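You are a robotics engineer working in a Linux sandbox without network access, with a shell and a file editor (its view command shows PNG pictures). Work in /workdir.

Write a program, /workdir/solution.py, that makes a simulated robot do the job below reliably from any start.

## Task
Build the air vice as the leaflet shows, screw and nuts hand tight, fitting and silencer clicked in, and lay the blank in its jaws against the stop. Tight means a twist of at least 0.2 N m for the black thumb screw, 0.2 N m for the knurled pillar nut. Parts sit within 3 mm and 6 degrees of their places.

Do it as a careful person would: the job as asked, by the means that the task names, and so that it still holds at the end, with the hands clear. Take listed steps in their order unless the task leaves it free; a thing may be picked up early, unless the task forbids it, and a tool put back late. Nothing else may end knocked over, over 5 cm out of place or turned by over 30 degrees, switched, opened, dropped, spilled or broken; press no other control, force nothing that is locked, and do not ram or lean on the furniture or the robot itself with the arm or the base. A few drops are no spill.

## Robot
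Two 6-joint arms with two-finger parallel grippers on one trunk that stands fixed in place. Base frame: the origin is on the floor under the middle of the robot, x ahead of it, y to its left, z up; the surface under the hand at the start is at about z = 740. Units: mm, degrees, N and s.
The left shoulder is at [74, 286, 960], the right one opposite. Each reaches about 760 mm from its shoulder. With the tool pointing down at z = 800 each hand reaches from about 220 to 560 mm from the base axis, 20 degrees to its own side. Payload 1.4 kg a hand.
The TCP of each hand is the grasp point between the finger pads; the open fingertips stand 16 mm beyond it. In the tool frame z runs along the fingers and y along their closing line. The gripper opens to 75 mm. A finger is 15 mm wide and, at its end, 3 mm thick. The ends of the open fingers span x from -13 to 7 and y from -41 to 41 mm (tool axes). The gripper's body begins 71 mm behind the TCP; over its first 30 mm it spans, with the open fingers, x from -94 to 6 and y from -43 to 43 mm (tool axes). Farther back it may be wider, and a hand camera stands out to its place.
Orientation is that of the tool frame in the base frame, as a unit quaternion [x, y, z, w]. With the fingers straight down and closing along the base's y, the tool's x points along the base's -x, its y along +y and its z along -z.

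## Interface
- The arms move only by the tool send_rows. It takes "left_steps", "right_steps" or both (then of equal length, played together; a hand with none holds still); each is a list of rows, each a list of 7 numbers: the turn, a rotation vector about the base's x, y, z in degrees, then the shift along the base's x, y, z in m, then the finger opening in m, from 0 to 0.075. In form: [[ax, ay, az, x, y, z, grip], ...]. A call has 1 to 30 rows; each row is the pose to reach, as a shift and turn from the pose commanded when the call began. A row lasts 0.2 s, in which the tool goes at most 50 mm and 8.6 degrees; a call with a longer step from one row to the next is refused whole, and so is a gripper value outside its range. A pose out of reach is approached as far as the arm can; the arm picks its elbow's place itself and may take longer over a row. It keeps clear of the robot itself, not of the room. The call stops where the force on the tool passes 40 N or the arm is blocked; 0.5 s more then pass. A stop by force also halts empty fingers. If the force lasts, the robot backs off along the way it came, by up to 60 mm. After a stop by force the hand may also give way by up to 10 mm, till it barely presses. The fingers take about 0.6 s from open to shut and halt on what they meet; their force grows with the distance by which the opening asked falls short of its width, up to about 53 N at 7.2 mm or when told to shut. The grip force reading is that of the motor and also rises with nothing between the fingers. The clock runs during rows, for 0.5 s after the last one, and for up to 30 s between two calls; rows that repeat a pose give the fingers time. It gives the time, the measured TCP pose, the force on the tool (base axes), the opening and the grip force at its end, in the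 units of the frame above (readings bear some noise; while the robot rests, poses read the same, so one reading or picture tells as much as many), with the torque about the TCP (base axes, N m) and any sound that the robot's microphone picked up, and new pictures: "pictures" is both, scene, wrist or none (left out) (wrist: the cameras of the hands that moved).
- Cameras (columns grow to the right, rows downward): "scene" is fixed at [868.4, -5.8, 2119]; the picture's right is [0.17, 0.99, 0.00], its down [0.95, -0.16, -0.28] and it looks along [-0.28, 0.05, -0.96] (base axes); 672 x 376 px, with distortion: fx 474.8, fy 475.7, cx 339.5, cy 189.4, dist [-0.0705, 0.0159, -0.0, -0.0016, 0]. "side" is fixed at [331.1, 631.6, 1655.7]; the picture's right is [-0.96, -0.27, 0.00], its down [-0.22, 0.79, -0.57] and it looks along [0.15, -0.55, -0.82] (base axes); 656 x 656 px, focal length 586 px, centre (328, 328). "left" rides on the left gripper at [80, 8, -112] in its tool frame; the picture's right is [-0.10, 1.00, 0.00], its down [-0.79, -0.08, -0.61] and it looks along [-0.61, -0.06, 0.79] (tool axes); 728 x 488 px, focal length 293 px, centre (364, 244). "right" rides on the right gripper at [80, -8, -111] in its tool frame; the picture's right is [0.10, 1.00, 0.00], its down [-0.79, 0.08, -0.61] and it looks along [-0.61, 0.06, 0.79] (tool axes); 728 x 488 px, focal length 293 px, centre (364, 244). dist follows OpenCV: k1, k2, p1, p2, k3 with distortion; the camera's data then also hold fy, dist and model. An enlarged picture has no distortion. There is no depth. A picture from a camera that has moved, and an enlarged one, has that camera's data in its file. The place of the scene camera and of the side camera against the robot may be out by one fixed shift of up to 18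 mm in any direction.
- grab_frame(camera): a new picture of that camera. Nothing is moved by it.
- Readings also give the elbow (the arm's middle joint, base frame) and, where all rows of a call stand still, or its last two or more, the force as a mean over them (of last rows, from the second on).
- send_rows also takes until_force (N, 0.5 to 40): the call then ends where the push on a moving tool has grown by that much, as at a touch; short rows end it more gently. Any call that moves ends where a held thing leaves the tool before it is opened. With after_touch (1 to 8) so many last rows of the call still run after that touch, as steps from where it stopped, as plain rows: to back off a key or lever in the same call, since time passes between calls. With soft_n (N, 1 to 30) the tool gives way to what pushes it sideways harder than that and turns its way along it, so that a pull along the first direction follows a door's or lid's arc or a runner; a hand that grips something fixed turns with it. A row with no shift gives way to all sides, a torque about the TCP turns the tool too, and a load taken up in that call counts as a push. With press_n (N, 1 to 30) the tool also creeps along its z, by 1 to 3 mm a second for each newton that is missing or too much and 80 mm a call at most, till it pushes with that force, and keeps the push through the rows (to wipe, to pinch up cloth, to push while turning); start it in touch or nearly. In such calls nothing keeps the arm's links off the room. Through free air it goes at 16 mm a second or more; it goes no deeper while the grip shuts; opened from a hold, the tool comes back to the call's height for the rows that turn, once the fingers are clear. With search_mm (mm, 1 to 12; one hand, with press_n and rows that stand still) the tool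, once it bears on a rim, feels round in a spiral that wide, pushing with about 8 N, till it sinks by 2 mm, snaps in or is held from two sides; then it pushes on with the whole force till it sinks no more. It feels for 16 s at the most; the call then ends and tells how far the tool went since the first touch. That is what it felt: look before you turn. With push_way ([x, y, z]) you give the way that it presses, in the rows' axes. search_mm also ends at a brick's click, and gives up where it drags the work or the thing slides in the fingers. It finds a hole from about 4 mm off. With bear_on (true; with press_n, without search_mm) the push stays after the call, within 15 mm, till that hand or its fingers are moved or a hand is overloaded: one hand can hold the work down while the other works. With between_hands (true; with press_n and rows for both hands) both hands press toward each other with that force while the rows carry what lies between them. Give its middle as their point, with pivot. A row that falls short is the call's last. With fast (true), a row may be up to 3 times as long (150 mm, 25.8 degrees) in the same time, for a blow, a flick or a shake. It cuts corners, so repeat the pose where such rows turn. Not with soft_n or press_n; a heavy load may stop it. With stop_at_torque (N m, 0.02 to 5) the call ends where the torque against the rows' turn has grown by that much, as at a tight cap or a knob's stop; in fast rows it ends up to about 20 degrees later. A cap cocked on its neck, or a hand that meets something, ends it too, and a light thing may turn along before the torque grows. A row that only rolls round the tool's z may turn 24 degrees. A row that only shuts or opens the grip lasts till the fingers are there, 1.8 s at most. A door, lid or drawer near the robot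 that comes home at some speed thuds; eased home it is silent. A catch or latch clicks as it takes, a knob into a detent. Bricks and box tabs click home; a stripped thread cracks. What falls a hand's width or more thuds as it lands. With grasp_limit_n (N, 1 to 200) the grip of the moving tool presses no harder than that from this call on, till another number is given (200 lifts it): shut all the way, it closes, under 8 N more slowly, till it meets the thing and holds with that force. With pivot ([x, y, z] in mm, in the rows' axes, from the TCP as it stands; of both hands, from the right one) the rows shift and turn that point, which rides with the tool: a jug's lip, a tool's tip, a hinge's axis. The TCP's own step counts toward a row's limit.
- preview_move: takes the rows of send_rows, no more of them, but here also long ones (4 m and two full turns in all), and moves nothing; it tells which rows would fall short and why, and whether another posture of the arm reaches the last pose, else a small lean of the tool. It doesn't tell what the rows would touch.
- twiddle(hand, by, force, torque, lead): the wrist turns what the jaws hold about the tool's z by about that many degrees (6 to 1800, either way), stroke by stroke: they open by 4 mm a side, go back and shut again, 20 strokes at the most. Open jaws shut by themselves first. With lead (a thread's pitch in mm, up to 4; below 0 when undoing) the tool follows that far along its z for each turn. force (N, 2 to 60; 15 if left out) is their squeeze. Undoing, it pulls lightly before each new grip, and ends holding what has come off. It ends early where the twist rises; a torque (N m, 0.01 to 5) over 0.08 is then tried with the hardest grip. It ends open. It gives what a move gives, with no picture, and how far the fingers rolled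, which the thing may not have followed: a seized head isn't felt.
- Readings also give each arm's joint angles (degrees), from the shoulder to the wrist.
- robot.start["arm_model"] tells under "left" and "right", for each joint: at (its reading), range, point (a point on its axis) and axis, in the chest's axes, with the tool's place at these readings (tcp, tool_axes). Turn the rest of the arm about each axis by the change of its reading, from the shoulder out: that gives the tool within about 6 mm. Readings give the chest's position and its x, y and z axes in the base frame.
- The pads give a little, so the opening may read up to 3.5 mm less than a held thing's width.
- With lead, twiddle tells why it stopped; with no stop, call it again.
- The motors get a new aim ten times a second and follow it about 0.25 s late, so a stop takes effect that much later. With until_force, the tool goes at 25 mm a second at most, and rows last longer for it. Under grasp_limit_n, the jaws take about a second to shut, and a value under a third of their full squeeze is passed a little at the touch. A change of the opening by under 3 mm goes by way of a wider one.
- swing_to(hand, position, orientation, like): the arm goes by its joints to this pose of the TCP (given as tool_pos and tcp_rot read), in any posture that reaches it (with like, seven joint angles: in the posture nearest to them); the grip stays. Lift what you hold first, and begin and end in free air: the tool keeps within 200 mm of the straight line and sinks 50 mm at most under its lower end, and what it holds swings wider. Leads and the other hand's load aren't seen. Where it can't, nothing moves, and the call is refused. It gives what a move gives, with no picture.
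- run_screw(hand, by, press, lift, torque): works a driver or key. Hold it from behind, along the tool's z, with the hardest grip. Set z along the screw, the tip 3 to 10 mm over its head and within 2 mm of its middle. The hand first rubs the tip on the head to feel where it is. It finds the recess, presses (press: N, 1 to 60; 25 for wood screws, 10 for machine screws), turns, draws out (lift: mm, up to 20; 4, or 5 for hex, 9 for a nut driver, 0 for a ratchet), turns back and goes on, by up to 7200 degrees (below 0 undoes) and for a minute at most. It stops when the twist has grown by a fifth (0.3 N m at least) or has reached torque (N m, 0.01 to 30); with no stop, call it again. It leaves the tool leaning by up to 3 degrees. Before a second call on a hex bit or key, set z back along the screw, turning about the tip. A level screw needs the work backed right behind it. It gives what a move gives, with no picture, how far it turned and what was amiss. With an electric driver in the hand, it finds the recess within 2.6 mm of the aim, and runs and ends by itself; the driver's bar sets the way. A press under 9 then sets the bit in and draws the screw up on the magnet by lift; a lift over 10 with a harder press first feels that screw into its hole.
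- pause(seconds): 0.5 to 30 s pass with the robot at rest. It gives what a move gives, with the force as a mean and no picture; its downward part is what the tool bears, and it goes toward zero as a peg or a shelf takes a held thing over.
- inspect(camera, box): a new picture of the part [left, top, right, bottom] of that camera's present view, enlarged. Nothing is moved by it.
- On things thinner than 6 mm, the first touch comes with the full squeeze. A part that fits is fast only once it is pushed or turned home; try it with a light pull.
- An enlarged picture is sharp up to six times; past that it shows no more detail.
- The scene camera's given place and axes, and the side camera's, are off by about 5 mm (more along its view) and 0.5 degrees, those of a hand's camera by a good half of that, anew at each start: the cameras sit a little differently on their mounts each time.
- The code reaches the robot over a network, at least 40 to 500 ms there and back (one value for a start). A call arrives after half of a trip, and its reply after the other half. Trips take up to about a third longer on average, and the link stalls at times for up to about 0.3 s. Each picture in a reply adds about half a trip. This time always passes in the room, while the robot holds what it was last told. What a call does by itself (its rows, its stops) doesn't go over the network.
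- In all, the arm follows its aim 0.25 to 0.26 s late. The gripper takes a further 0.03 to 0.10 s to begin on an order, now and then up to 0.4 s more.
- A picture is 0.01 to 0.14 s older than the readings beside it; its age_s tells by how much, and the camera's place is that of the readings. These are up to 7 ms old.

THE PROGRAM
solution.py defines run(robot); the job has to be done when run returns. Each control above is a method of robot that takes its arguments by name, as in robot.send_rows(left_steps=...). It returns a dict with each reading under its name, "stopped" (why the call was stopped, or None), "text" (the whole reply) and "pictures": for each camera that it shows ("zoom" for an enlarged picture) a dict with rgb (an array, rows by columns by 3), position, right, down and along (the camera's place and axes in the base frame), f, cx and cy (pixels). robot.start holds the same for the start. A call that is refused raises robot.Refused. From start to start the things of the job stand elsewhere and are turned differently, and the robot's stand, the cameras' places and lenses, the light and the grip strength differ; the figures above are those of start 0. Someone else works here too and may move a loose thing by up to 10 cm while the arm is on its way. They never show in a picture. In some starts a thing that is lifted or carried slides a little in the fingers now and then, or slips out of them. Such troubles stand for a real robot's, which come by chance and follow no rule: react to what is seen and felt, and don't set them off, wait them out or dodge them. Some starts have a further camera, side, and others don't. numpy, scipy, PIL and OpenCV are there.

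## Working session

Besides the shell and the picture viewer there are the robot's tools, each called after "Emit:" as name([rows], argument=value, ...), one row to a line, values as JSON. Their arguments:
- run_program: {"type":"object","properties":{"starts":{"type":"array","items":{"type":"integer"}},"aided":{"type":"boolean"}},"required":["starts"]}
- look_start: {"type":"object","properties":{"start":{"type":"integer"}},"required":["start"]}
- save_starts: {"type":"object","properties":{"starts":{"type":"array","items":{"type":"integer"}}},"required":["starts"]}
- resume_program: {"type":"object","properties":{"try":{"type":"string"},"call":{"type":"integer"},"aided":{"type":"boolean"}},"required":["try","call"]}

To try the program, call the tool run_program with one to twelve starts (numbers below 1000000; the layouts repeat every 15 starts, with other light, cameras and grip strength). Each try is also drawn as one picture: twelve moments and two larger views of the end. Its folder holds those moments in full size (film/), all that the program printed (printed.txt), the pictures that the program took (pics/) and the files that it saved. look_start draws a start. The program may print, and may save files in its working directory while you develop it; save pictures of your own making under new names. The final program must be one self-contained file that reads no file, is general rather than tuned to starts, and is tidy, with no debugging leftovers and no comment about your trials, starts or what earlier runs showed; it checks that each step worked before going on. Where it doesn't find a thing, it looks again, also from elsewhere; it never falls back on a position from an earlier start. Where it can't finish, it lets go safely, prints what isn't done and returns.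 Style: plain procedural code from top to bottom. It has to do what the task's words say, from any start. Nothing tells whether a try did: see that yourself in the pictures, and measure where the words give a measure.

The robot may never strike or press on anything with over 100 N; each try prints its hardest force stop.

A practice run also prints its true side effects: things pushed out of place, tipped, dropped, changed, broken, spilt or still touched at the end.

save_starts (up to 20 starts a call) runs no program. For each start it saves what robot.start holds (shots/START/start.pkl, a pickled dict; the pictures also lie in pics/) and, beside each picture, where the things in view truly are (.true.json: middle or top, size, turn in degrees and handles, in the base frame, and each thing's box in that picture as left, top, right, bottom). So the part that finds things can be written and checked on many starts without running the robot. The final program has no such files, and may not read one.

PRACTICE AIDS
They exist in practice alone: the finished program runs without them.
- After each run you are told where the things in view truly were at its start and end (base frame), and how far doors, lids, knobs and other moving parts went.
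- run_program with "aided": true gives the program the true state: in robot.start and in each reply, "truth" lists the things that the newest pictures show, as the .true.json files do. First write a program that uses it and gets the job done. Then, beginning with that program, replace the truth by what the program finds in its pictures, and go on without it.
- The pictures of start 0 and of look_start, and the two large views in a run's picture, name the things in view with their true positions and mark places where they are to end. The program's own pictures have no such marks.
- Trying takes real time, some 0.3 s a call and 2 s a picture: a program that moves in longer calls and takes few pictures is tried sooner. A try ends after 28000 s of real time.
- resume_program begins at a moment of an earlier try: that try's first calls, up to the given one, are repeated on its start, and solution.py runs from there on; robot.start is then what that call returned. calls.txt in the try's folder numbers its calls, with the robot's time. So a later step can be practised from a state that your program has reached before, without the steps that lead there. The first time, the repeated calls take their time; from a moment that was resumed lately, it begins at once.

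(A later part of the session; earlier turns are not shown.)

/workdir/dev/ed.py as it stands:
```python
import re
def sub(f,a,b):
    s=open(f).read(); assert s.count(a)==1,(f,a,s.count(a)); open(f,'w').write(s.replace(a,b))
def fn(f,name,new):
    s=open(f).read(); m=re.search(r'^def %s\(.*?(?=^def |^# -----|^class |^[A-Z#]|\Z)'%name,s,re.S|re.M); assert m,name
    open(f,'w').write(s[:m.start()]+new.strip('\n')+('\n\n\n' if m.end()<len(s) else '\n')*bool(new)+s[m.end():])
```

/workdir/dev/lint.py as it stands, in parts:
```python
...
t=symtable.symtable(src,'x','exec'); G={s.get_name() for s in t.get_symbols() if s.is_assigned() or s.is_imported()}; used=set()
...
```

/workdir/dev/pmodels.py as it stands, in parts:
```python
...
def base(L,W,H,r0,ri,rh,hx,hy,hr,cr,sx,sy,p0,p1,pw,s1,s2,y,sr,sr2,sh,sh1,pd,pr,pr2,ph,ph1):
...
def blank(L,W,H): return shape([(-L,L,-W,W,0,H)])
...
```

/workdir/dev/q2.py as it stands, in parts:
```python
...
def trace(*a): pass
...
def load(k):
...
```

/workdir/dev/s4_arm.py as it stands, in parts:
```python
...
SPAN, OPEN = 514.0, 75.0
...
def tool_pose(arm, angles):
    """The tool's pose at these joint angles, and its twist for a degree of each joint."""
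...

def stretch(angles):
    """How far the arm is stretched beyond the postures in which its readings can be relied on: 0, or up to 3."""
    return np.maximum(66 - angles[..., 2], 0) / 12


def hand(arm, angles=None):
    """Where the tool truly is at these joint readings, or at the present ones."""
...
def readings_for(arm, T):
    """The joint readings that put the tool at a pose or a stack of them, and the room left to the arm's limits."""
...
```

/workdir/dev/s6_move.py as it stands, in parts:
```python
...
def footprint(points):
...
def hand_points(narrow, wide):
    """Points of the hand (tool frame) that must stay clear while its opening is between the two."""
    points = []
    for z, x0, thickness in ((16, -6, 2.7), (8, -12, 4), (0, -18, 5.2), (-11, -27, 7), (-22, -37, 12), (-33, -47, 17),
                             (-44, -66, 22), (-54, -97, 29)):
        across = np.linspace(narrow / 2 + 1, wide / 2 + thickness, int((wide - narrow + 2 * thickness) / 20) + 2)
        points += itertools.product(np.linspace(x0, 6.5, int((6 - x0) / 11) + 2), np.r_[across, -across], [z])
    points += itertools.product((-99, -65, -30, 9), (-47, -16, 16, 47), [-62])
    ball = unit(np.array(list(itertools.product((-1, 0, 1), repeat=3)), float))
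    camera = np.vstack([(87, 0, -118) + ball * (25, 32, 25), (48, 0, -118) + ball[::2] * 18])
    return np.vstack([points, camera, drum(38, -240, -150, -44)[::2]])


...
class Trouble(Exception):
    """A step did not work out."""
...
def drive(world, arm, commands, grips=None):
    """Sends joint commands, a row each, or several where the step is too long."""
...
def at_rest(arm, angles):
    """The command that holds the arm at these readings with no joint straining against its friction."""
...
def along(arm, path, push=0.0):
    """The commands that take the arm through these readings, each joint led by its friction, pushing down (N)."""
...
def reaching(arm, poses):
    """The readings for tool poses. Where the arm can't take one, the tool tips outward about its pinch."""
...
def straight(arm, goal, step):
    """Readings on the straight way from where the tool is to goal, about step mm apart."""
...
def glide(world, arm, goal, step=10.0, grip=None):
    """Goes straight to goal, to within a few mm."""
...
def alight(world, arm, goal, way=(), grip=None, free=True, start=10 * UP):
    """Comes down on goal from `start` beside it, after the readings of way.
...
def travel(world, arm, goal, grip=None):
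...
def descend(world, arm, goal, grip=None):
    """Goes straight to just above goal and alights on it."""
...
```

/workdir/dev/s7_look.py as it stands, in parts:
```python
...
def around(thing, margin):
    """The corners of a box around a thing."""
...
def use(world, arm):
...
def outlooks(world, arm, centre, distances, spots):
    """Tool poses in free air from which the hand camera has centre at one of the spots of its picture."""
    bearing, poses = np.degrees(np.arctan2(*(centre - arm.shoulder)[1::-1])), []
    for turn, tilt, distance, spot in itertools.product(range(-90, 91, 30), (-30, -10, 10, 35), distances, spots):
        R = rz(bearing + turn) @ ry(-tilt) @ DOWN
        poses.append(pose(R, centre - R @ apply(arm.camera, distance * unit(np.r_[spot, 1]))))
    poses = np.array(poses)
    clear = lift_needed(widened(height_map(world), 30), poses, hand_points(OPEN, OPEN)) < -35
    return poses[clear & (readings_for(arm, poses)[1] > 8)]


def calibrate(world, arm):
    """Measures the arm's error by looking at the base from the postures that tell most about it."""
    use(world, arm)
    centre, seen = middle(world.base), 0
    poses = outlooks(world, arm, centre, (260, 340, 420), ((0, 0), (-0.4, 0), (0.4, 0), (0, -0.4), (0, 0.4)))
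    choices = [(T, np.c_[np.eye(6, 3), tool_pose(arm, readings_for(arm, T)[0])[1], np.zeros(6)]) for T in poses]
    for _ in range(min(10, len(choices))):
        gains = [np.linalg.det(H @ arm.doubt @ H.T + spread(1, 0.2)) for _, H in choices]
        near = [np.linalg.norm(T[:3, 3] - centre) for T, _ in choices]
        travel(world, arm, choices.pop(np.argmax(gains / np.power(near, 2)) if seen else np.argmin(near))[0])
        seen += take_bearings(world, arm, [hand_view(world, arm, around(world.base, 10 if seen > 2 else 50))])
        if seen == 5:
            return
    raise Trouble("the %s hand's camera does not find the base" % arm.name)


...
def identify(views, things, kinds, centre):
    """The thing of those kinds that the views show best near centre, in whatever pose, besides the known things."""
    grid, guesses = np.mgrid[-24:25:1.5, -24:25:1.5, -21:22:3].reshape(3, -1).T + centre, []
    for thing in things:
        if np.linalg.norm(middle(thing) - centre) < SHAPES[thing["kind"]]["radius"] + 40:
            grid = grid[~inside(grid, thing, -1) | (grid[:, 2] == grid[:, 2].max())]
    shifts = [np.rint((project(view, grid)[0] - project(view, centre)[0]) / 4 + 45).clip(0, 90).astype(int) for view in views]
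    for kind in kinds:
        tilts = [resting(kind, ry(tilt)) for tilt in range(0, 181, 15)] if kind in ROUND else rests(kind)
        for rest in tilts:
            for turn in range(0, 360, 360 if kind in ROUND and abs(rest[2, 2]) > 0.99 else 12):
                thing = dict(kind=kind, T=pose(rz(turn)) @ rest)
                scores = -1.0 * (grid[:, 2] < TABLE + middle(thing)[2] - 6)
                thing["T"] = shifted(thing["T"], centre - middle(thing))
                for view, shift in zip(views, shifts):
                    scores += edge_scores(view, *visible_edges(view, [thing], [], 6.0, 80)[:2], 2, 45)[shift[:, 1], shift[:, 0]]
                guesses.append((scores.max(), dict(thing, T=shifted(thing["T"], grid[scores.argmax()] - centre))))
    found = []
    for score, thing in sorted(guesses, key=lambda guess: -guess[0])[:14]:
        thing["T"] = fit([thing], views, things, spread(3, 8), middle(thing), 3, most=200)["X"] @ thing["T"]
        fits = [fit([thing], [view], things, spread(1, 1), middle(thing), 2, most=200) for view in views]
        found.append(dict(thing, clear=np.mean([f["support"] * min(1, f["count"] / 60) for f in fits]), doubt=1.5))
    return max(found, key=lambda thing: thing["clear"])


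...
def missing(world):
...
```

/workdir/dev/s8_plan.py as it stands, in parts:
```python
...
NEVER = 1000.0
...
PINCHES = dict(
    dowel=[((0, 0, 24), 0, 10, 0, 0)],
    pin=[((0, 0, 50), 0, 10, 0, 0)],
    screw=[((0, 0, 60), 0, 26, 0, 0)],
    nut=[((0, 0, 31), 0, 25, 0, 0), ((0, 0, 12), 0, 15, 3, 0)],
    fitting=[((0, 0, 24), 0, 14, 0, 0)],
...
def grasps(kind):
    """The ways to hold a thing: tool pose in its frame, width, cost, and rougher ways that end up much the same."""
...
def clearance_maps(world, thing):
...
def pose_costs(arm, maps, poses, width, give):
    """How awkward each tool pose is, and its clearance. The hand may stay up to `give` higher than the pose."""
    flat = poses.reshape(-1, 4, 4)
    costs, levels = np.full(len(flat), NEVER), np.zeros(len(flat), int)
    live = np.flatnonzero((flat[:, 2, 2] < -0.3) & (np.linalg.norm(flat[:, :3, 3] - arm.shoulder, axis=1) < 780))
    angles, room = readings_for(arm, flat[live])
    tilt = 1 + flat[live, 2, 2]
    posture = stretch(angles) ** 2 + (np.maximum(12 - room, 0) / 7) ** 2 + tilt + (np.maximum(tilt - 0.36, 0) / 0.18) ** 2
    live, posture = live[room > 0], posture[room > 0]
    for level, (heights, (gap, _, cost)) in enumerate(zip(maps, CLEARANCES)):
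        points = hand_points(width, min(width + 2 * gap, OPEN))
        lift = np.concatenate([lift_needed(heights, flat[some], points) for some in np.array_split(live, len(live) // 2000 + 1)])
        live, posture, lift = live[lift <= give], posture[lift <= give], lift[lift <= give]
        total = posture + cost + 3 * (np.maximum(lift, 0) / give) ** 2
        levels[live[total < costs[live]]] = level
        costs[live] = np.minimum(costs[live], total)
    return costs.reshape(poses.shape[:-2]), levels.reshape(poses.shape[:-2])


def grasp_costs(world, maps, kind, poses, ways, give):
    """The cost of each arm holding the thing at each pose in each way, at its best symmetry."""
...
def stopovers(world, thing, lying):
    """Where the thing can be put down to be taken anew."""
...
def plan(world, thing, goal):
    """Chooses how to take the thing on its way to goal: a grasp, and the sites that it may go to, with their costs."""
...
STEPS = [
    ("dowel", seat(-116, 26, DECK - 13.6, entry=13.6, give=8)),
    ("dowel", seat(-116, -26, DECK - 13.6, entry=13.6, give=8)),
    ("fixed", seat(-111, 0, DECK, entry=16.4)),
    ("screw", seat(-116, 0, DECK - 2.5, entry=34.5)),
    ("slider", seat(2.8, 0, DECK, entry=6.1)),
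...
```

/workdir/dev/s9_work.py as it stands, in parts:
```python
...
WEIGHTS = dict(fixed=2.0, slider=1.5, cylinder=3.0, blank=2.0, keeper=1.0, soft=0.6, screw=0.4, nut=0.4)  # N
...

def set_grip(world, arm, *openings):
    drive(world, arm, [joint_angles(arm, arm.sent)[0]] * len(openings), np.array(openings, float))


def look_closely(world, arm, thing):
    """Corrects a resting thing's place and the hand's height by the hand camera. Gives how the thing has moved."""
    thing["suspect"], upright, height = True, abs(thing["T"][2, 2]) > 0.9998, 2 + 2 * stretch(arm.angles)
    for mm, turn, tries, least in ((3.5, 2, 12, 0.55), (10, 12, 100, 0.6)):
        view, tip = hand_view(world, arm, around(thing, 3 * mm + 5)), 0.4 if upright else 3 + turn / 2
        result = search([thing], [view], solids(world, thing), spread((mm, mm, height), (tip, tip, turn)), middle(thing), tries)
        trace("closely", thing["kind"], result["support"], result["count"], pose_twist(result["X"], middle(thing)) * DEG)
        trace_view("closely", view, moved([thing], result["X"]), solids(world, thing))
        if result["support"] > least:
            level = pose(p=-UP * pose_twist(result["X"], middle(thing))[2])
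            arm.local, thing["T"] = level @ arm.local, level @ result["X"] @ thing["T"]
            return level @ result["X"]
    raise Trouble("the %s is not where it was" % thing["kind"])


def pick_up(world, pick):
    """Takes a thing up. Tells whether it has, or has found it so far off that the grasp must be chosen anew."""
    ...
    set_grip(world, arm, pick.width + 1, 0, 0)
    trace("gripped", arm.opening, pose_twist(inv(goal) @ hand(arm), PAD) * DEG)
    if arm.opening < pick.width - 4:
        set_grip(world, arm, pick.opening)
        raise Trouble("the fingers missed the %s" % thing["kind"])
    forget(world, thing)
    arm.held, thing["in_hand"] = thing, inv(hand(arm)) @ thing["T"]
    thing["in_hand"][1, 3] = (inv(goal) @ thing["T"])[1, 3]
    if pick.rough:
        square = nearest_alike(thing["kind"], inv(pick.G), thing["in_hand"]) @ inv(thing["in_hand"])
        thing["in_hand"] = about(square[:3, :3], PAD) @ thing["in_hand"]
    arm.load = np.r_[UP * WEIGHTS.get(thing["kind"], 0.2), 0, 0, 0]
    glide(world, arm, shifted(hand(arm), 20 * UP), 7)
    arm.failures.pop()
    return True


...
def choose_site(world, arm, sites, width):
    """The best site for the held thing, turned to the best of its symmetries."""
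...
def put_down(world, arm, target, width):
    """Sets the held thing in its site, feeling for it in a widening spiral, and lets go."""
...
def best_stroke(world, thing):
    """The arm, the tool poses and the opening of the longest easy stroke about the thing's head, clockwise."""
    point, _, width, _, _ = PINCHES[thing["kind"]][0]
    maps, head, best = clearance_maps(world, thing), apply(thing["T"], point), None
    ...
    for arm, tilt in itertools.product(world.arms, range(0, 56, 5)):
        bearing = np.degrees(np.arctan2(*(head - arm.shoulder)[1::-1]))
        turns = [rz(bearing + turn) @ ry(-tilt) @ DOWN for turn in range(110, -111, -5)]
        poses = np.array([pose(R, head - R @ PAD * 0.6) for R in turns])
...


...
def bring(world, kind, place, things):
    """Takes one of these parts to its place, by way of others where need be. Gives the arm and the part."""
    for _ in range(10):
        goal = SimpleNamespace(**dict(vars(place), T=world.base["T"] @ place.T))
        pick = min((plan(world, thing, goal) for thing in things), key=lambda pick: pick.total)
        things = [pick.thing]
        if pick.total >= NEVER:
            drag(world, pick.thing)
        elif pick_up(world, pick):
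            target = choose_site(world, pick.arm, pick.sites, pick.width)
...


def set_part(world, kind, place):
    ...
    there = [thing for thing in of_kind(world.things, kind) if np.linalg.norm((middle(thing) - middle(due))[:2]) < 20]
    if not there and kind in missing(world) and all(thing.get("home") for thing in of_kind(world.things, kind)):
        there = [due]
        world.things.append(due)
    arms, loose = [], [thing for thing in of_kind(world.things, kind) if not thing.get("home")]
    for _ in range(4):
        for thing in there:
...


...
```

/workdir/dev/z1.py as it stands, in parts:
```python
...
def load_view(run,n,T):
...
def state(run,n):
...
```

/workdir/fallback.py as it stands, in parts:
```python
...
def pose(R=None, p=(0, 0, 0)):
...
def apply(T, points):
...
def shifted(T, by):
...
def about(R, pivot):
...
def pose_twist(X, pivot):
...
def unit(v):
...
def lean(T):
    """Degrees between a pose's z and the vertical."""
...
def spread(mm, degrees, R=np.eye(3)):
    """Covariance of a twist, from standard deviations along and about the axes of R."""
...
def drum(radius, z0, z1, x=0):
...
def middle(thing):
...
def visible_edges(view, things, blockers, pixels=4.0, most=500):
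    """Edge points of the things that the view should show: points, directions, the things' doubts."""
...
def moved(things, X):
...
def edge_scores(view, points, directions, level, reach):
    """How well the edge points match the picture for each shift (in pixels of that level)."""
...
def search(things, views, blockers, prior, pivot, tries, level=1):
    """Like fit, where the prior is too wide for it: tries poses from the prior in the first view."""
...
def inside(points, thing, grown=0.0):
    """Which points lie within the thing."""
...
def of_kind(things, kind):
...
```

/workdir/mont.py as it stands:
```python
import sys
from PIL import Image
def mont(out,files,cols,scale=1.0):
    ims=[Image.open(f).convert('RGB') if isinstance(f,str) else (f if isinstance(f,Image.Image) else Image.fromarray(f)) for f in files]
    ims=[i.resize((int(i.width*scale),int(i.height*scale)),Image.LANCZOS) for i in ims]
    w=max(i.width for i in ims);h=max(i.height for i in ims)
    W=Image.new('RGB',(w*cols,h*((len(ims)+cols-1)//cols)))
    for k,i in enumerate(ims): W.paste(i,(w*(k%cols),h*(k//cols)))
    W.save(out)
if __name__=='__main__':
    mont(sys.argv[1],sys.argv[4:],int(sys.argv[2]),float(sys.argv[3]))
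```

View /workdir/v/m.png

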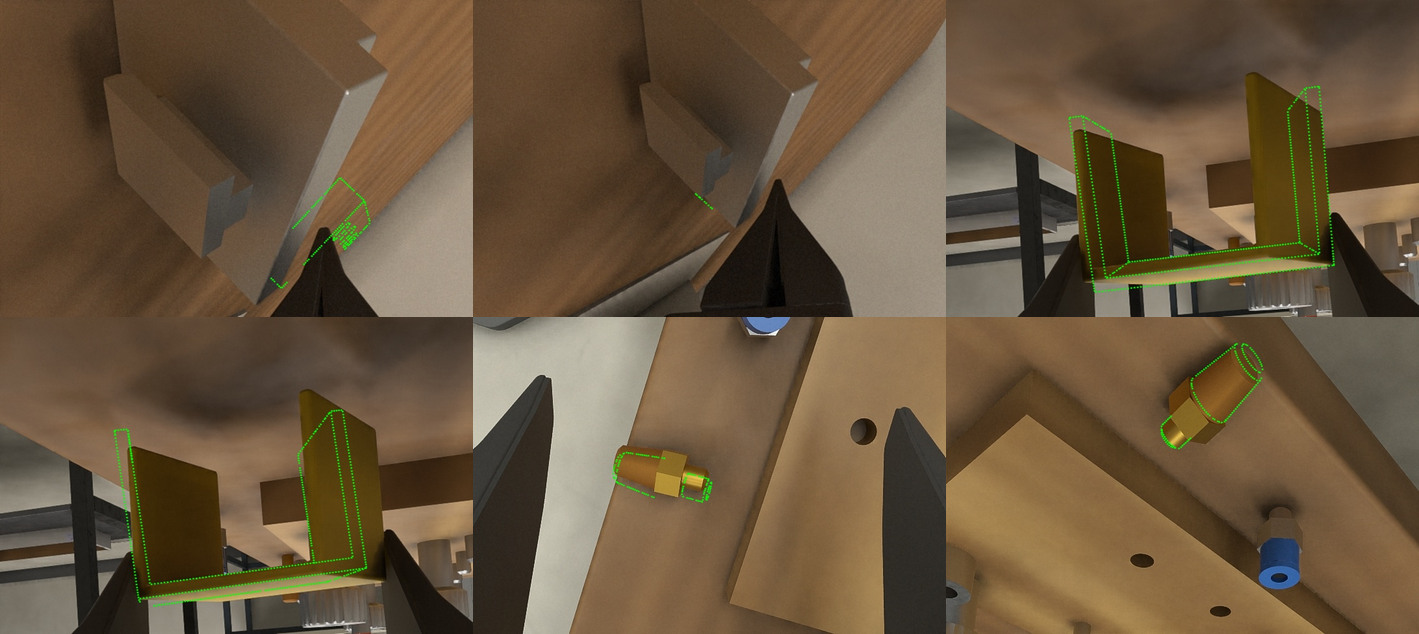

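```bash
cd /workdir/dev
python3 - <<'E'
from ed import *
f='s6_move.py'
sub(f,'''    points += itertools.product((-99, -65, -30, 9), (-47, -16, 16, 47), [-62])
''','''    points += itertools.product((-99, 9), np.linspace(-47, 47, 7), [-62])
    points += itertools.product(range(-81, 0, 18), (-47, 47), [-62])
    points += itertools.product((-99, -45, 9), (-47, 0, 47), [-86])
''')
sub(f,"    return np.vstack([points, camera, drum(38, -240, -150, -44)[::2]])","""    wrist = [drum(radius, z, z - 25, -44)[::2] for radius, z in ((38, -110), (46, -160), (50, -210))]
    return np.vstack([points, camera, *wrist])""")
f='s7_look.py'
sub(f,'''        fits = [fit([thing], [view], things, spread(1, 1), middle(thing), 2, most=200) for view in views]
''','''        fits = [search([thing], [view], things, spread(2, 1), middle(thing), 1) for view in views]
''')
sub(f,'''    choices = [(T, np.c_[np.eye(6, 3), tool_pose(arm, readings_for(arm, T)[0])[1], np.zeros(6)]) for T in poses]
''','''    choices = [(T, np.c_[np.eye(6, 3), tool_pose(arm, angles)[1], np.zeros(6)] / max(stretch(angles), 1) ** 1.5)
               for T, angles in zip(poses, reaching(arm, poses))]
''')
f='s9_work.py'
sub(f,"    if pick.rough:\n","    if pick.rough and arm.opening < pick.width + 3:\n")
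sub(f,'''def look_closely(world, arm, thing):
    """Corrects a resting thing's place and the hand's height by the hand camera. Gives how the thing has moved."""''','''def look_closely(world, arm, thing, stray=10):
    """Corrects a resting thing's place, which may be some `stray` off, and the hand's height. Gives how the thing has moved."""''')
sub(f,"(10, 12, 100, 0.6)","(stray, 12, 100, 0.6)")
fn(f,'drag','''
def clear_way(world, thing):
    """Puts aside the loose parts that stand between a far thing and the nearer shoulder."""
    shoulder = min((arm.shoulder for arm in world.arms), key=lambda shoulder: np.linalg.norm(shoulder - middle(thing)))
    way = unit((shoulder - middle(thing)) * (1, 1, 0))

    def in_way(point, margin):
        return 0 < (point - middle(thing)) @ way < 200 + margin and abs(np.cross(point - middle(thing), way)[2]) < 60 + margin

    for other in sorted(loose_parts(world), key=lambda other: np.linalg.norm(shoulder - middle(other))):
        if other is not thing and in_way(middle(other), SHAPES[other["kind"]]["radius"]):
            sites = [s for s in stopovers(world, other, False) if not in_way(s.T[:3, 3], SHAPES[other["kind"]]["radius"] + 30)]
            if sites:
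                pick = plan(world, other, min(sites, key=lambda s: abs(np.linalg.norm(shoulder - s.T[:3, 3]) - 450)))
                if pick.total < NEVER and pick_up(world, pick):
                    put_down(world, pick.arm, choose_site(world, pick.arm, sites, pick.width), pick.width)


def best_drag(world, thing):
    """The arm, the tool pose and the shift for drawing a thing to where it is easier to pinch."""
    kind, maps, corners = thing["kind"], clearance_maps(world, thing), apply(thing["T"], SHAPES[thing["kind"]]["corners"])
    blocked = (maps[3] > corners[:, 2].min() + 4) | (footprint(world.table) == 0)
    moves = [rz(way)[:, 0] * length for way in range(0, 360, 20) for length in (15, 35, 60, 90)]
    moves = [move for move in moves if not (blocked & footprint(np.vstack([corners + unit(move) * 8, corners + move]))).any()]
    if not moves:
        raise Trouble("the %s is hemmed in" % kind)
    top = np.r_[middle(thing)[:2], corners[:, 2].max()]
    ends = [shifted(about(rz(skew), top) @ thing["T"], move) for move in moves for skew in (0, -20, 20, 40)]
    later = grasp_costs(world, maps, kind, ends, world.grasps[kind], 4.0).min((0, 2)).reshape(-1, 4) + (0, 4, 4, 8)
    merits = [min(*costs, 25) + min(np.linalg.norm(top + move - arm.shoulder) for arm in world.arms) / 15 + np.linalg.norm(move) / 20
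              for costs, move in zip(later, moves)]
    choices = []
    for i, arm in itertools.product(np.argsort(merits)[:10], world.arms):
        bearing = np.degrees(np.arctan2(*(top - arm.shoulder)[1::-1]))
        turns = [rz(bearing + turn) @ ry(-tilt) @ DOWN @ rz(roll)
                 for turn in (-30, 0, 30) for tilt in range(20, 66, 5) for roll in range(-100, 101, 25)]
        poses = np.array([pose(R, top + unit(moves[i]) * 3 - R @ (0, 0, 15) + UP * (np.abs(R[2, :2]) @ (6, 2.7))) for R in turns])
        costs = np.max([pose_costs(arm, maps, pose(p=moves[i] * share) @ poses, 0, 1.0)[0] for share in np.linspace(0, 1, 7)], 0)
        choices.append((costs.min() + merits[i], arm, poses[costs.argmin()], moves[i]))
    cost, arm, T, move = min(choices, key=lambda choice: choice[0])
    trace("drag", kind, arm.name, cost, move.round(), readings_for(arm, T)[0].round(), 180 - lean(T))
    if cost > NEVER / 2:
        raise Trouble("the %s is out of reach" % kind)
    return arm, T, move


def drag(world, thing):
    """Draws a thing that can't be pinched where it lies to a better place, by pressing on its top."""
    clear_way(world, thing)
    arm, T, move = best_drag(world, thing)
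    use(world, arm)
    travel(world, arm, shifted(T, UP * 25), 0)
    T = look_closely(world, arm, thing) @ T
    alight(world, arm, shifted(T, -UP), free=False)
    push, count = 4 + 5 * WEIGHTS.get(thing["kind"], 0.2) ** 0.5, int(np.linalg.norm(move) / 31) + 1
    for shares in np.arange(1, 6 * count + 1).reshape(count, 6) / (6 * count):
        drive(world, arm, along(arm, [arm.angles, *reaching(arm, [shifted(T, move * share) for share in shares])], push))
        trace("dragged", (hand(arm) - T)[:3, 3], arm.force)
        if (hand(arm) - T)[2, 3] < -9:
            break
    thing["T"] = shifted(thing["T"], (hand(arm) - T)[:3, 3] * (0.8, 0.8, 0))
    drive(world, arm, [at_rest(arm, arm.angles)])
    glide(world, arm, shifted(hand(arm), UP * 45), 8)
    look_closely(world, arm, thing, 20)
''')
sub(f,'''def set_grip(world''','''def loose_parts(world):
    return [thing for thing in world.things if thing["kind"] in PINCHES and not thing.get("home")]


def set_grip(world''')
sub(f,'''    if not there and kind in missing(world) and all(thing.get("home") for thing in of_kind(world.things, kind)):
        there = [due]
        world.things.append(due)
    arms, loose = [], [thing for thing in of_kind(world.things, kind) if not thing.get("home")]
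''','''    arms, loose = [], of_kind(loose_parts(world), kind)
    if not there and not loose:
        there = [due]
        world.things.append(due)
''')
E
python3 lint.py; cat > z3.py <<'E'
from z1 import *
for run,ns,c,kinds in (('036_start0',(42,44),(350,-236,758),['spacer','silencer']),('036_start0',(46,48),(464,-46,761),['spacer','silencer']),('036_start0',(50,52),(474,-121,798),['spacer','silencer'])):
    vs=[]
    for n in ns:
        w=state(run,n); arm=[a for a in w.arms if not a.parked][0]; vs.append(load_view(run,n,hand(arm)@arm.camera))
    t0=time.time(); t=identify(vs,w.things,kinds,np.array(c,float)); print(t['kind'],round(t['clear'],2),middle(t).round(),round(lean(t['T'])),round(time.time()-t0))
print([(t['kind'],middle(t).round().tolist(),round(t['clear'],2)) for t in w.things if t['kind'] in ROUND])
E
python3 z3.py; ./R 036_start0 52 1 0 "drag(world,max(of_kind(world.things,'keeper'),key=lambda t:t['T'][0,3])); drag(world,of_kind(world.things,'blank')[0])"
```

```text
unused {'PLATE'}
silencer 0.48 [ 334. -241.  747.] 108 4
silencer 0.58 [456. -31. 779.] 163 3
silencer 0.59 [ 452. -135.  795.] 171 3
[('screw', [536.0, -304.0, 773.0], np.float64(1.51)), ('nut', [455.0, -135.0, 774.0], np.float64(1.5)), ('nut', [456.0, -81.0, 774.0], np.float64(1.46)), ('fitting', [355.0, -180.0, 753.0], np.float64(1.42)), ('nut', [456.0, -27.0, 774.0], np.float64(1.42)), ('dowel', [398.0, -331.0, 755.0], np.float64(1.37)), ('pin', [399.0, -116.0, 777.0], np.float64(1.32)), ('dowel', [353.0, 177.0, 755.0], np.float64(1.3)), ('nut', [466.0, -241.0, 774.0], np.float64(1.2))]
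```

Emit:
resume_program(try="036_start0", call=52)

```text
start 0: the program crashed; ended at 146 s after 0 calls; force stops 0; side effects: none; picture: runs/037_start0/film.png
truly, at the start (base frame, mm): short dowel pin middle [357.0, 159.0, 755.0], turned -155.0 degrees; short dowel pin middle [409.0, -347.0, 755.0], turned -2.0 degrees; fixed jaw middle [532.0, 367.0, 756.0], turned -94.0 degrees; sliding jaw middle [423.0, 464.0, 756.0], turned 27.0 degrees; keeper strip middle [719.0, 88.0, 745.0], turned -103.0 degrees; stepped soft jaw middle [542.0, 437.0, 760.0], turned 138.0 degrees; keeper strip middle [665.0, 305.0, 745.0], turned 150.0 degrees; stepped soft jaw middle [604.0, 498.0, 760.0], turned 176.0 degrees; air cylinder middle [592.0, -68.0, 761.0], turned -96.0 degrees; rod guard middle [572.0, -204.0, 758.0], turned -74.0 degrees; orange tipped stop pin middle [407.0, -133.0, 777.0], turned -90.0 degrees; trial blank middle [737.0, -74.0, 750.0], turned 75.0 degrees; black thumb screw middle [546.0, -319.0, 773.0], turned 86.0 degrees; knurled pillar nut middle [463.0, -43.0, 774.0], turned -90.0 degrees; knurled pillar nut middle [463.0, -97.0, 774.0], turned -90.0 degrees; knurled pillar nut middle [463.0, -151.0, 774.0], turned -90.0 degrees
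truly, at the end (base frame, mm): short dowel pin middle [357.0, 159.0, 755.0], turned -155.0 degrees; short dowel pin middle [409.0, -347.0, 755.0], turned -2.0 degrees; fixed jaw middle [532.0, 367.0, 756.0], turned -94.0 degrees; sliding jaw middle [423.0, 464.0, 756.0], turned 27.0 degrees; keeper strip middle [719.0, 88.0, 745.0], turned -103.0 degrees; stepped soft jaw middle [542.0, 437.0, 760.0], turned 138.0 degrees; keeper strip middle [665.0, 305.0, 745.0], turned 150.0 degrees; stepped soft jaw middle [604.0, 498.0, 760.0], turned 176.0 degrees; air cylinder middle [592.0, -68.0, 761.0], turned -96.0 degrees; rod guard middle [572.0, -204.0, 758.0], turned -74.0 degrees; orange tipped stop pin middle [407.0, -133.0, 777.0], turned -90.0 degrees; trial blank middle [737.0, -74.0, 750.0], turned 75.0 degrees; black thumb screw middle [546.0, -319.0, 773.0], turned 86.0 degrees; knurled pillar nut middle [463.0, -43.0, 774.0], turned -90.0 degrees; knurled pillar nut middle [463.0, -97.0, 774.0], turned -90.0 degrees; knurled pillar nut middle [463.0, -151.0, 774.0], turned -90.0 degrees
Traceback (most recent call last):
  File "solution.py", line 8, in run
    drag(world,max(of_kind(world.things,'keeper'),key=lambda t:t['T'][0,3])); drag(world,of_kind(world.things,'blank')[0])
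    ~~~~^^^^^^^^^^^^^^^^^^^^^^^^^^^^^^^^^^^^^^^^^^^^^^^^^^^^^^^^^^^^^^^^^^^^
  File "/workdir/dev/s9_work.py", line 255, in drag
    arm, T, move = best_drag(world, thing)
                   ~~~~~~~~~^^^^^^^^^^^^^^
  File "/workdir/dev/s9_work.py", line 234, in best_drag
    later = grasp_costs(world, maps, kind, ends, world.grasps[kind], 4.0).min((0, 2)).reshape(-1, 4) + (0, 4, 4, 8)
                                                 ~~~~~~~~~~~~^^^^^^
KeyError: 'keeper'
```

```bash
cd /workdir/dev; python3 - <<'E'
from ed import *
sub('s9_work.py',"ends, world.grasps[kind], 4.0)","ends, grasps(kind), 4.0)")
f='s7_look.py'
sub(f,'''                    scores += edge_scores(view, *visible_edges(view, [thing], [], 6.0, 80)[:2], 2, 45)[shift[:, 1], shift[:, 0]]
''','''                    match = edge_scores(view, *visible_edges(view, [thing], [], 6.0, 80)[:2], 2, 45)
                    scores += (0.2 * match + cv2.dilate(match, np.ones((5, 5))))[shift[:, 1], shift[:, 0]]
''')
sub(f,'''        thing["T"] = fit([thing], views, things, spread(3, 8), middle(thing), 3, most=200)["X"] @ thing["T"]
        fits = [search([thing], [view], things, spread(2, 1), middle(thing), 1) for view in views]
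        found.append(dict(thing, clear=np.mean([f["support"] * min(1, f["count"] / 60) for f in fits]), doubt=1.5))
''','''        slips = [search([thing], [view], things, spread(2.5, 0.01), middle(thing), 1)["X"] for view in views]
        agreeing = [dict(view, T=inv(X) @ view["T"]) for view, X in zip(views, slips)]
        thing["T"] = fit([thing], agreeing, things, spread(3, 8), middle(thing), 2.5, most=200)["X"] @ thing["T"]
        fits = [fit([thing], [view], things, spread(1.5, 1), middle(thing), 1.5, most=200) for view in agreeing]
        thing["T"] = shifted(thing["T"], np.mean([pose_twist(X, middle(thing))[:3] for X in slips], axis=0))
        body = apply(thing["T"], SHAPES[thing["kind"]]["corners"])
        clash = max(inside(body, other, -1.5).mean() for other in things)
        found.append(dict(thing, clear=np.mean([f["support"] * min(1, f["count"] / 60) for f in fits]) - 0.5 * clash, doubt=1.5))
''')
E
cat >> z3.py <<'E'
for k in (0,8,11,14):
    w=pickle.load(open(f'../runs/031_start{k}/ck/{38 if k==11 else 37}.pkl','rb'))[0]
    for c,vs in pickle.load(open(f'../runs/031_start{k}/D.pkl','rb'))[0]:
        near=min(w.things,key=lambda t:np.linalg.norm(middle(t)-c)); others=[t for t in w.things if t is not near or k==8]
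        t=identify(vs,others,['nut','silencer','fitting','spacer'],c); print(k,t['kind'],round(t['clear'],2),middle(t).round(),round(lean(t['T'])),end=' | ')
        t=identify(vs,others+[t],['dowel','silencer','fitting','spacer'],c); print('false',t['kind'],round(t['clear'],2),middle(t).round())
E
python3 z3.py | grep -v screw
```

```text
silencer 0.81 [ 335. -240.  744.] 97 4
silencer 0.54 [452. -24. 791.] 176 4
silencer 0.36 [ 455. -129.  813.] 168 4
0 silencer 0.79 [ 336. -240.  745.] 98 | false silencer 0.79 [ 335. -239.  744.]
8 nut 0.72 [459.  -9. 768.] 48 | false silencer 0.12 [454.   1. 768.]
11 spacer 0.47 [310.  77. 776.] 90 | false spacer 0.6 [306.  72. 745.]
11 nut 0.71 [ 273. -202.  759.] 177 | false dowel 0.56 [ 273. -205.  772.]
11 silencer 0.55 [ 264. -462.  769.] 3 | false silencer 0.26 [ 265. -460.  764.]
11 silencer 0.57 [ 518. -260.  743.] 6 | false dowel 0.71 [ 517. -263.  755.]
14 spacer 0.54 [534. 337. 770.] 139 | false dowel 0.51 [546. 324. 788.]
14 silencer 0.79 [ 362. -237.  744.] 92 | false silencer 0.82 [ 362. -236.  743.]
```

Emit:
resume_program(try="036_start0", call=52)

```text
start 0: the program crashed; ended at 266 s after 40 calls; force stops 0; side effects: vice blank is still touched; picture: runs/038_start0/film.png
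truly, at the start (base frame, mm): short dowel pin middle [357.0, 159.0, 755.0], turned -155.0 degrees; short dowel pin middle [409.0, -347.0, 755.0], turned -2.0 degrees; fixed jaw middle [532.0, 367.0, 756.0], turned -94.0 degrees; sliding jaw middle [423.0, 464.0, 756.0], turned 27.0 degrees; keeper strip middle [719.0, 88.0, 745.0], turned -103.0 degrees; stepped soft jaw middle [542.0, 437.0, 760.0], turned 138.0 degrees; keeper strip middle [665.0, 305.0, 745.0], turned 150.0 degrees; stepped soft jaw middle [604.0, 498.0, 760.0], turned 176.0 degrees; air cylinder middle [592.0, -68.0, 761.0], turned -96.0 degrees; rod guard middle [572.0, -204.0, 758.0], turned -74.0 degrees; orange tipped stop pin middle [407.0, -133.0, 777.0], turned -90.0 degrees; trial blank middle [737.0, -74.0, 750.0], turned 75.0 degrees; black thumb screw middle [546.0, -319.0, 773.0], turned 86.0 degrees; knurled pillar nut middle [463.0, -43.0, 774.0], turned -90.0 degrees; knurled pillar nut middle [463.0, -97.0, 774.0], turned -90.0 degrees; knurled pillar nut middle [463.0, -151.0, 774.0], turned -90.0 degrees
truly, at the end (base frame, mm): short dowel pin middle [357.0, 159.0, 755.0], turned -155.0 degrees; short dowel pin middle [409.0, -347.0, 755.0], turned -2.0 degrees; fixed jaw middle [532.0, 367.0, 756.0], turned -94.0 degrees; sliding jaw middle [423.0, 464.0, 756.0], turned 27.0 degrees; keeper strip middle [719.0, 89.0, 745.0], turned -103.0 degrees; stepped soft jaw middle [542.0, 437.0, 760.0], turned 138.0 degrees; keeper strip middle [665.0, 305.0, 745.0], turned 150.0 degrees; stepped soft jaw middle [604.0, 498.0, 760.0], turned 176.0 degrees; air cylinder middle [495.0, -400.0, 761.0], turned -179.0 degrees; rod guard middle [398.0, 51.0, 758.0], turned -39.0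 degrees; orange tipped stop pin middle [407.0, -133.0, 777.0], turned -90.0 degrees; trial blank middle [737.0, -74.0, 750.0], turned 75.0 degrees; black thumb screw middle [546.0, -319.0, 773.0], turned 86.0 degrees; knurled pillar nut middle [463.0, -43.0, 774.0], turned -90.0 degrees; knurled pillar nut middle [463.0, -97.0, 774.0], turned -90.0 degrees; knurled pillar nut middle [463.0, -151.0, 774.0], turned -90.0 degrees
Traceback (most recent call last):
  File "solution.py", line 8, in run
    drag(world,max(of_kind(world.things,'keeper'),key=lambda t:t['T'][0,3])); drag(world,of_kind(world.things,'blank')[0])
                                                                              ~~~~^^^^^^^^^^^^^^^^^^^^^^^^^^^^^^^^^^^^^^^^
  File "/workdir/dev/s9_work.py", line 262, in drag
    drive(world, arm, along(arm, [arm.angles, *reaching(arm, [shifted(T, move * share) for share in shares])], push))
    ~~~~~^^^^^^^^^^^^^^^^^^^^^^^^^^^^^^^^^^^^^^^^^^^^^^^^^^^^^^^^^^^^^^^^^^^^^^^^^^^^^^^^^^^^^^^^^^^^^^^^^^^^^^^^^^^^
  File "/workdir/dev/tools.py", line 93, in drive
    r=_drive(world,*a,**k); checkpoint(world,'',False); return r
  File "/workdir/dev/s6_move.py", line 108, in drive
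    raise Trouble(reply["stopped"])
lib.Trouble: stopped in row 8 (right hand): the arm was blocked (hand on something outside); the commanded pose is now the measured one
```

```bash
cd /workdir; W=120 dev/G 038_start0 35 300 bear height vice bearings CHECK alight site peck; python3 mont.py v/m.png 2 0.7 $(ls runs/038_start0/o/*closely* | head -2)
```

```text
52 drag keeper left 55.68 [-45. 78. 0.] [-13. 80. 43. 10. 2. -71.] 50.00
57 closely keeper 0.92 294 [3.58 -1.39 -2.21 -0.05 1.17 0.33]
59 dragged [-13.23 24.85 -1.14] [8.6 -1.6 4.5]
60 dragged [-33.83 42.04 -9.94] [10.7 -5.4 0.7]
63 closely keeper 0.15 306 [2.12 1.07 -2.67 0.97 -2.14 1.09]
64 closely keeper 0.90 151 [24.43 -32.85 1.28 0.09 0.58 -0.3]
64 plan guard right pick 1.77 direct 0.00 0.00 via 1000.00 tilt 0.03 J3 50.04
69 closely guard 0.92 308 [-0.48 0.07 -2.82 -0.7 0.32 0.39]
71 gripped 50.00 [0.52 -1.88 -3.5 0.64 0.13 0.01]
74 held guard 0.87 298 [-0.07 0.47 0.6 0.13 -0.5 -0.27]
77 plan cylinder right pick 0.15 direct 0.51 0.00 via 1000.00 tilt 29.74 J3 64.50
79 closely cylinder 0.91 413 [-0.96 -1.22 -2.99 -0.21 -0.51 -0.15]
81 gripped 61.20 [1.09 0.53 0.27 -0.04 0.16 0.04]
84 held cylinder 0.89 483 [0.53 -0.6 0.04 0.18 0.08 -0.08]
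87 drag blank right 50.37 [-69. -58. 0.] [22. 72. 63. -14. -0. -97.] 55.00
90 closely blank 0.85 236 [-0.97 -0.02 -3.43 0.08 -1.85 -0.63]
92 STOPPED stopped in row 8 (right hand): the arm was blocked (hand on something outside); the commanded pose is now the
```

```bash
cd /workdir/dev; python3 - <<'E'
from ed import *
f='s9_work.py'
fn(f,'best_drag','''
def nudges(world, thing, maps):
    """The free shifts of a thing square to its sides, each with how hard the thing is to pinch afterwards."""
    corners, centre = apply(thing["T"], SHAPES[thing["kind"]]["corners"]), middle(thing)
    blocked = (maps[3] > corners[:, 2].min() + 4) | (footprint(world.table) == 0)
    turn = cv2.minAreaRect(np.float32(corners[:, :2]))[2]
    moves = [rz(turn + way)[:, 0] * length for way in range(0, 360, 90) for length in (12, 25, 45)]
    moves = [move for move in moves if not (blocked & footprint(np.vstack([corners + unit(move) * 8, corners + move]))).any()]
    if not moves:
        raise Trouble("the %s is hemmed in" % thing["kind"])
    ends = [shifted(about(rz(skew), centre) @ thing["T"], move) for move in moves for skew in (0, -20, 20, 40)]
    later = grasp_costs(world, maps, thing["kind"], ends, grasps(thing["kind"]), 4.0).min((0, 2)).reshape(-1, 4) + (0, 4, 4, 8)
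    return [(move, min(*costs, 15) + min(np.linalg.norm(centre + move - arm.shoulder) for arm in world.arms) / 2)
            for costs, move in zip(later, moves)]


def best_nudge(world, thing):
    """The arm, the tool pose beside a thing and the shift from there that push it to where it is easier to pinch."""
    maps, beside = clearance_maps(world, thing), clearance_maps(world, None)
    corners, centre, choices = apply(thing["T"], SHAPES[thing["kind"]]["corners"]), middle(thing), []
    foot, top = corners[:, 2].min(), corners[:, 2].max()
    for (move, later), arm in itertools.product(nudges(world, thing, maps), world.arms):
        turns = np.array([rz(bearing(arm, centre) + turn) @ ry(-tilt) @ DOWN @ rz(roll)
                          for turn in range(-30, 31, 15) for tilt in (20, 35, *range(45, 71, 5)) for roll in range(-90, 91, 15)])
        tips = np.array([pose(R, UP * (np.abs(R[2, :2]) @ (6, 2.7)) - R @ (0, 0, 16)) for R in turns])
        for z, gap in itertools.product({foot + 2, top - 8, top - 4}, (9, 15, 22)):
            start = centre - unit(move) * (gap + ((centre - corners) @ unit(move)).max())
            poses, shift = pose(p=(*start[:2], z)) @ tips, move + unit(move) * gap
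            costs = np.max([pose_costs(arm, maps if share else beside, pose(p=shift * share) @ poses, 0, 2.0)[0]
                            for share in np.linspace(0, 1, 5)], axis=0)
            choices.append((costs.min() + later + (z - foot) / 8 + 10 / (top - z), arm, poses[costs.argmin()], shift))
    cost, arm, T, shift = min(choices, key=lambda choice: choice[0])
    trace("nudge", thing["kind"], arm.name, cost - np.linalg.norm(centre - arm.shoulder) / 2, shift.round(), readings_for(arm, T)[0].round(), 180 - lean(T), (apply(T, (0, 0, 16)) - centre).round())
    if cost > NEVER:
        raise Trouble("the %s is out of reach" % thing["kind"])
    return arm, T, shift
''')
fn(f,'drag','''
def nudge(world, thing):
    """Pushes a thing that can't be pinched where it lies to a better place, with shut fingers."""
    clear_way(world, thing)
    arm, T, shift = best_nudge(world, thing)
    use(world, arm)
    travel(world, arm, shifted(T, UP * (np.ptp(around(thing, 0)[:, 2]) + 20)), 0)
    T = look_closely(world, arm, thing) @ T
    descend(world, arm, T)
    path = straight(arm, shifted(T, shift), 6)
    drive(world, arm, along(arm, [arm.angles, *path, path[-1]], 2.5))
    trace("nudged", (hand(arm) - T)[:3, 3], arm.force)
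    thing["T"] = shifted(thing["T"], (hand(arm) - T)[:3, 3] * (0.7, 0.7, 0))
    drive(world, arm, [at_rest(arm, arm.angles)])
    glide(world, arm, shifted(hand(arm), UP * 50), 8)
    look_closely(world, arm, thing, 14, 25)
''')
sub(f,"            drag(world, pick.thing)","            nudge(world, pick.thing)")
sub(f,'''thing, stray=10):
    """Corrects a resting thing's place, which may be some `stray` off, and the hand's height. Gives how the thing has moved."""''','''thing, stray=10, skew=12):
    """Corrects the hand's height and the place of a resting thing, which may be some mm and degrees off. Gives its motion."""''')
sub(f,"(stray, 12, 100, 0.6)","(stray, skew, 100, 0.6)")
sub(f,'''        bearing = np.degrees(np.arctan2(*(head - arm.shoulder)[1::-1]))
        turns = [rz(bearing + turn)''','''        turns = [rz(bearing(arm, head) + turn)''')
sub('s7_look.py','''    bearing, poses = np.degrees(np.arctan2(*(centre - arm.shoulder)[1::-1])), []
''','''    poses = []
''')
sub('s7_look.py',"R = rz(bearing + turn)","R = rz(bearing(arm, centre) + turn)")
sub('s4_arm.py','''def stretch(angles):''','''def bearing(arm, point):
    """The direction from the arm's shoulder to a point, in degrees."""
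    return np.degrees(np.arctan2(*(point - arm.shoulder)[1::-1]))


def stretch(angles):''')
sub('s8_plan.py',"min(width + 2 * gap, OPEN))\n        lift","min(width + 2 * gap, OPEN) if width else 0)\n        lift")
sub('s6_move.py',"np.linspace(-47, 47, 7), [-62])","np.linspace(-46, 46, 7), [-68])")
sub('s6_move.py',"(-47, 47), [-62])","(-46, 46), [-68])")
sub('s6_move.py',"(-47, 0, 47), [-86])","(-46, 0, 46), [-90])")
E
python3 lint.py; cat > q4.py <<'E'
from lib import *
import lib
lib.trace=lambda *a: print(*[('%.1f'%x if isinstance(x,float) else x) for x in a]) if a[0] in('nudge','plan') else 0
for k,kind,step in ((0,'keeper',5),(0,'blank',18),(3,'keeper',5),(4,'keeper',5),(4,'guard',14),(6,'blank',18))[int(sys.argv[1])::2]:
    w=pickle.load(open(f'../runs/036_start{k}/W.pkl','rb')); t=max(of_kind(w.things,kind),key=lambda t:t['T'][0,3])
    for a in w.arms: a.local=np.eye(4)
    w.things=[x for x in w.things if x is t or x['kind'] not in PINCHES]; print('==',k,kind); t0=time.time()
    for i in range(4):
        p=plan(w,t,SimpleNamespace(**dict(vars(STEPS[step][1]),T=w.base['T']@STEPS[step][1].T)))
        if p.total<NEVER: break
        a,T,s=best_nudge(w,t); t['T']=shifted(t['T'],s-unit(s)*14)
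    print(round(time.time()-t0))
E
python3 q4.py 0 > a.txt 2>&1 & python3 q4.py 1 > b.txt 2>&1; wait; cat a.txt b.txt | sed -E 's/  */ /g'
```

```text
unused {'PLATE'}
== 0 keeper
nudge keeper left 13.2 [-39. 10. 0.] [-17. 86. 42. -9. 13. 68.] 65.0 [32. -8. 6.]
nudge keeper left -8.0 [-52. 13. 0.] [-17. 81. 40. 19. -11. -99.] 45.0 [26. -7. 3.]
plan keeper left pick 3.9 direct 2.1 1.6 via 1000.0 tilt 39.9 J3 45.7
42
== 3 keeper
nudge keeper left 17.6 [ -7. -60. 0.] [ 22. 89. 38. -10. 16. 83.] 65.0 [ 4. 33. 5.]
nudge keeper left 0.8 [-54. 6. 0.] [ 19. 90. 35. -10. 2. -74.] 65.0 [33. -4. 5.]
plan keeper left rough pick 5.2 direct 8.3 1.6 via 6.4 tilt 49.8 J3 46.8
41
== 4 guard
nudge guard left 16.0 [-52. -30. 0.] [-17. 85. 38. -9. 16. 87.] 65.0 [27. 16. 18.]
plan guard left rough pick 14.2 direct 2.7 2.5 via 9.1 tilt 50.2 J3 38.3
18
== 0 blank
nudge blank right -1.3 [-52. 15. 0.] [ 15. 81. 49. -13. 7. 97.] 60.0 [ 36. -10. 9.]
plan blank right rough pick 7.7 direct 2002.0 0.1 via 5.5 tilt 48.4 J3 47.8
25
== 4 keeper
nudge keeper left -8.2 [-60. 7. 0.] [ 4. 88. 42. -16. 13. 100.] 65.0 [33. -4. 4.]
plan keeper left pick 2.6 direct 2.4 2.2 via 1000.0 tilt 50.0 J3 49.4
24
== 6 blank
plan blank right rough pick 13.0 direct 2002.0 0.1 via 5.5 tilt 50.4 J3 34.6
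7
```

```bash
cd /workdir/dev; python3 - <<'E'
from ed import *
f='s9_work.py'
sub(f,'''    if not moves:
        raise Trouble("the %s is hemmed in" % thing["kind"])
''','''    if not moves:
        return []
''')
sub(f,'''    """The arm, the tool pose beside a thing and the shift from there that push it to where it is easier to pinch."""''','''    """The cost, the arm, the tool pose beside a thing and the shift from there that push it to an easier place."""''')
s=open(f).read(); a=s.index('    cost, arm, T, shift = min(choices'); b=s.index('def nudge(')
open(f,'w').write(s[:a]+'    return min(choices, key=lambda choice: choice[0], default=(NEVER, None, None, None))\n\n\n'+s[b:])
sub(f,'''to a better place, with shut fingers."""''','''to a better place, with shut fingers. Tells whether it can."""''')
sub(f,'''    arm, T, shift = best_nudge(world, thing)
''','''    cost, arm, T, shift = best_nudge(world, thing)
    if cost >= NEVER:
        return False
    trace("nudge", thing["kind"], arm.name, cost - np.linalg.norm(middle(thing) - arm.shoulder) / 2, shift.round(), readings_for(arm, T)[0].round(), 180 - lean(T), (apply(T, (0, 0, 16)) - middle(thing)).round())
''')
sub(f,'''    look_closely(world, arm, thing, 14, 25)
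''','''    look_closely(world, arm, thing, 14, 25)
    return True
''')
sub(f,'''    for _ in range(10):
        goal = Simple''','''    for hop in range(10):
        goal = Simple''')
sub(f,'''        if pick.total >= NEVER:
            nudge(world, pick.thing)
        elif pick_up(world, pick):''','''        far = kind not in ROUND and all(np.linalg.norm(middle(pick.thing) - arm.shoulder) > 670 for arm in world.arms)
        if (pick.total >= NEVER or far and pick.cost > 6 + hop) and nudge(world, pick.thing):
            continue
        if pick.total >= NEVER:
            raise Trouble("the %s is out of reach" % kind)
        if pick_up(world, pick):''')
E
python3 lint.py; ./R 036_start3 41 1 0 "bring(world,*STEPS[5],[max(of_kind(world.things,'keeper'),key=lambda t:t['T'][0,3])])"
```

```text
unused {'PLATE'}
```

Emit:
resume_program(try="036_start3", call=41)

```text
start 3: the program ran to its end; ended at 333 s after 72 calls; force stops 0; side effects: none; picture: runs/039_start3/film.png
truly, at the start (base frame, mm): short dowel pin middle [532.0, -175.0, 755.0], turned -56.0 degrees; short dowel pin middle [354.0, -37.0, 755.0], turned 116.0 degrees; fixed jaw middle [409.0, 358.0, 756.0], turned -72.0 degrees; sliding jaw middle [447.0, 444.0, 756.0], turned 93.0 degrees; keeper strip middle [595.0, 374.0, 745.0], turned -93.0 degrees; stepped soft jaw middle [576.0, 478.0, 760.0], turned -55.0 degrees; keeper strip middle [748.0, 539.0, 745.0], turned -7.0 degrees; stepped soft jaw middle [669.0, 547.0, 760.0], turned 45.0 degrees; air cylinder middle [679.0, -104.0, 761.0], turned 123.0 degrees; rod guard middle [544.0, -127.0, 758.0], turned -93.0 degrees; orange tipped stop pin middle [416.0, -133.0, 777.0], turned -88.0 degrees; trial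 blank middle [710.0, -254.0, 750.0], turned 98.0 degrees; black thumb screw middle [471.0, -296.0, 773.0], turned -8.0 degrees; knurled pillar nut middle [485.0, -40.0, 774.0], turned 21.0 degrees; knurled pillar nut middle [471.0, -96.0, 774.0], turned -88.0 degrees; knurled pillar nut middle [472.0, -150.0, 774.0], turned -88.0 degrees
truly, at the end (base frame, mm): short dowel pin middle [532.0, -175.0, 755.0], turned -56.0 degrees; short dowel pin middle [354.0, -37.0, 755.0], turned 116.0 degrees; fixed jaw middle [409.0, 358.0, 756.0], turned -72.0 degrees; sliding jaw middle [447.0, 444.0, 756.0], turned 93.0 degrees; keeper strip middle [418.0, 537.0, 745.0], turned 1.0 degrees; stepped soft jaw middle [406.0, 49.0, 760.0], turned 140.0 degrees; keeper strip middle [580.0, 137.0, 773.0], turned -90.0 degrees; stepped soft jaw middle [406.0, 148.0, 760.0], turned 0.0 degrees; air cylinder middle [679.0, -104.0, 761.0], turned 123.0 degrees; rod guard middle [544.0, -127.0, 758.0], turned -93.0 degrees; orange tipped stop pin middle [416.0, -133.0, 777.0], turned -88.0 degrees; trial blank middle [710.0, -254.0, 750.0], turned 98.0 degrees; black thumb screw middle [471.0, -296.0, 773.0], turned -8.0 degrees; knurled pillar nut middle [485.0, -40.0, 774.0], turned 21.0 degrees; knurled pillar nut middle [471.0, -96.0, 774.0], turned -88.0 degrees; knurled pillar nut middle [472.0, -150.0, 774.0], turned -88.0 degrees
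```

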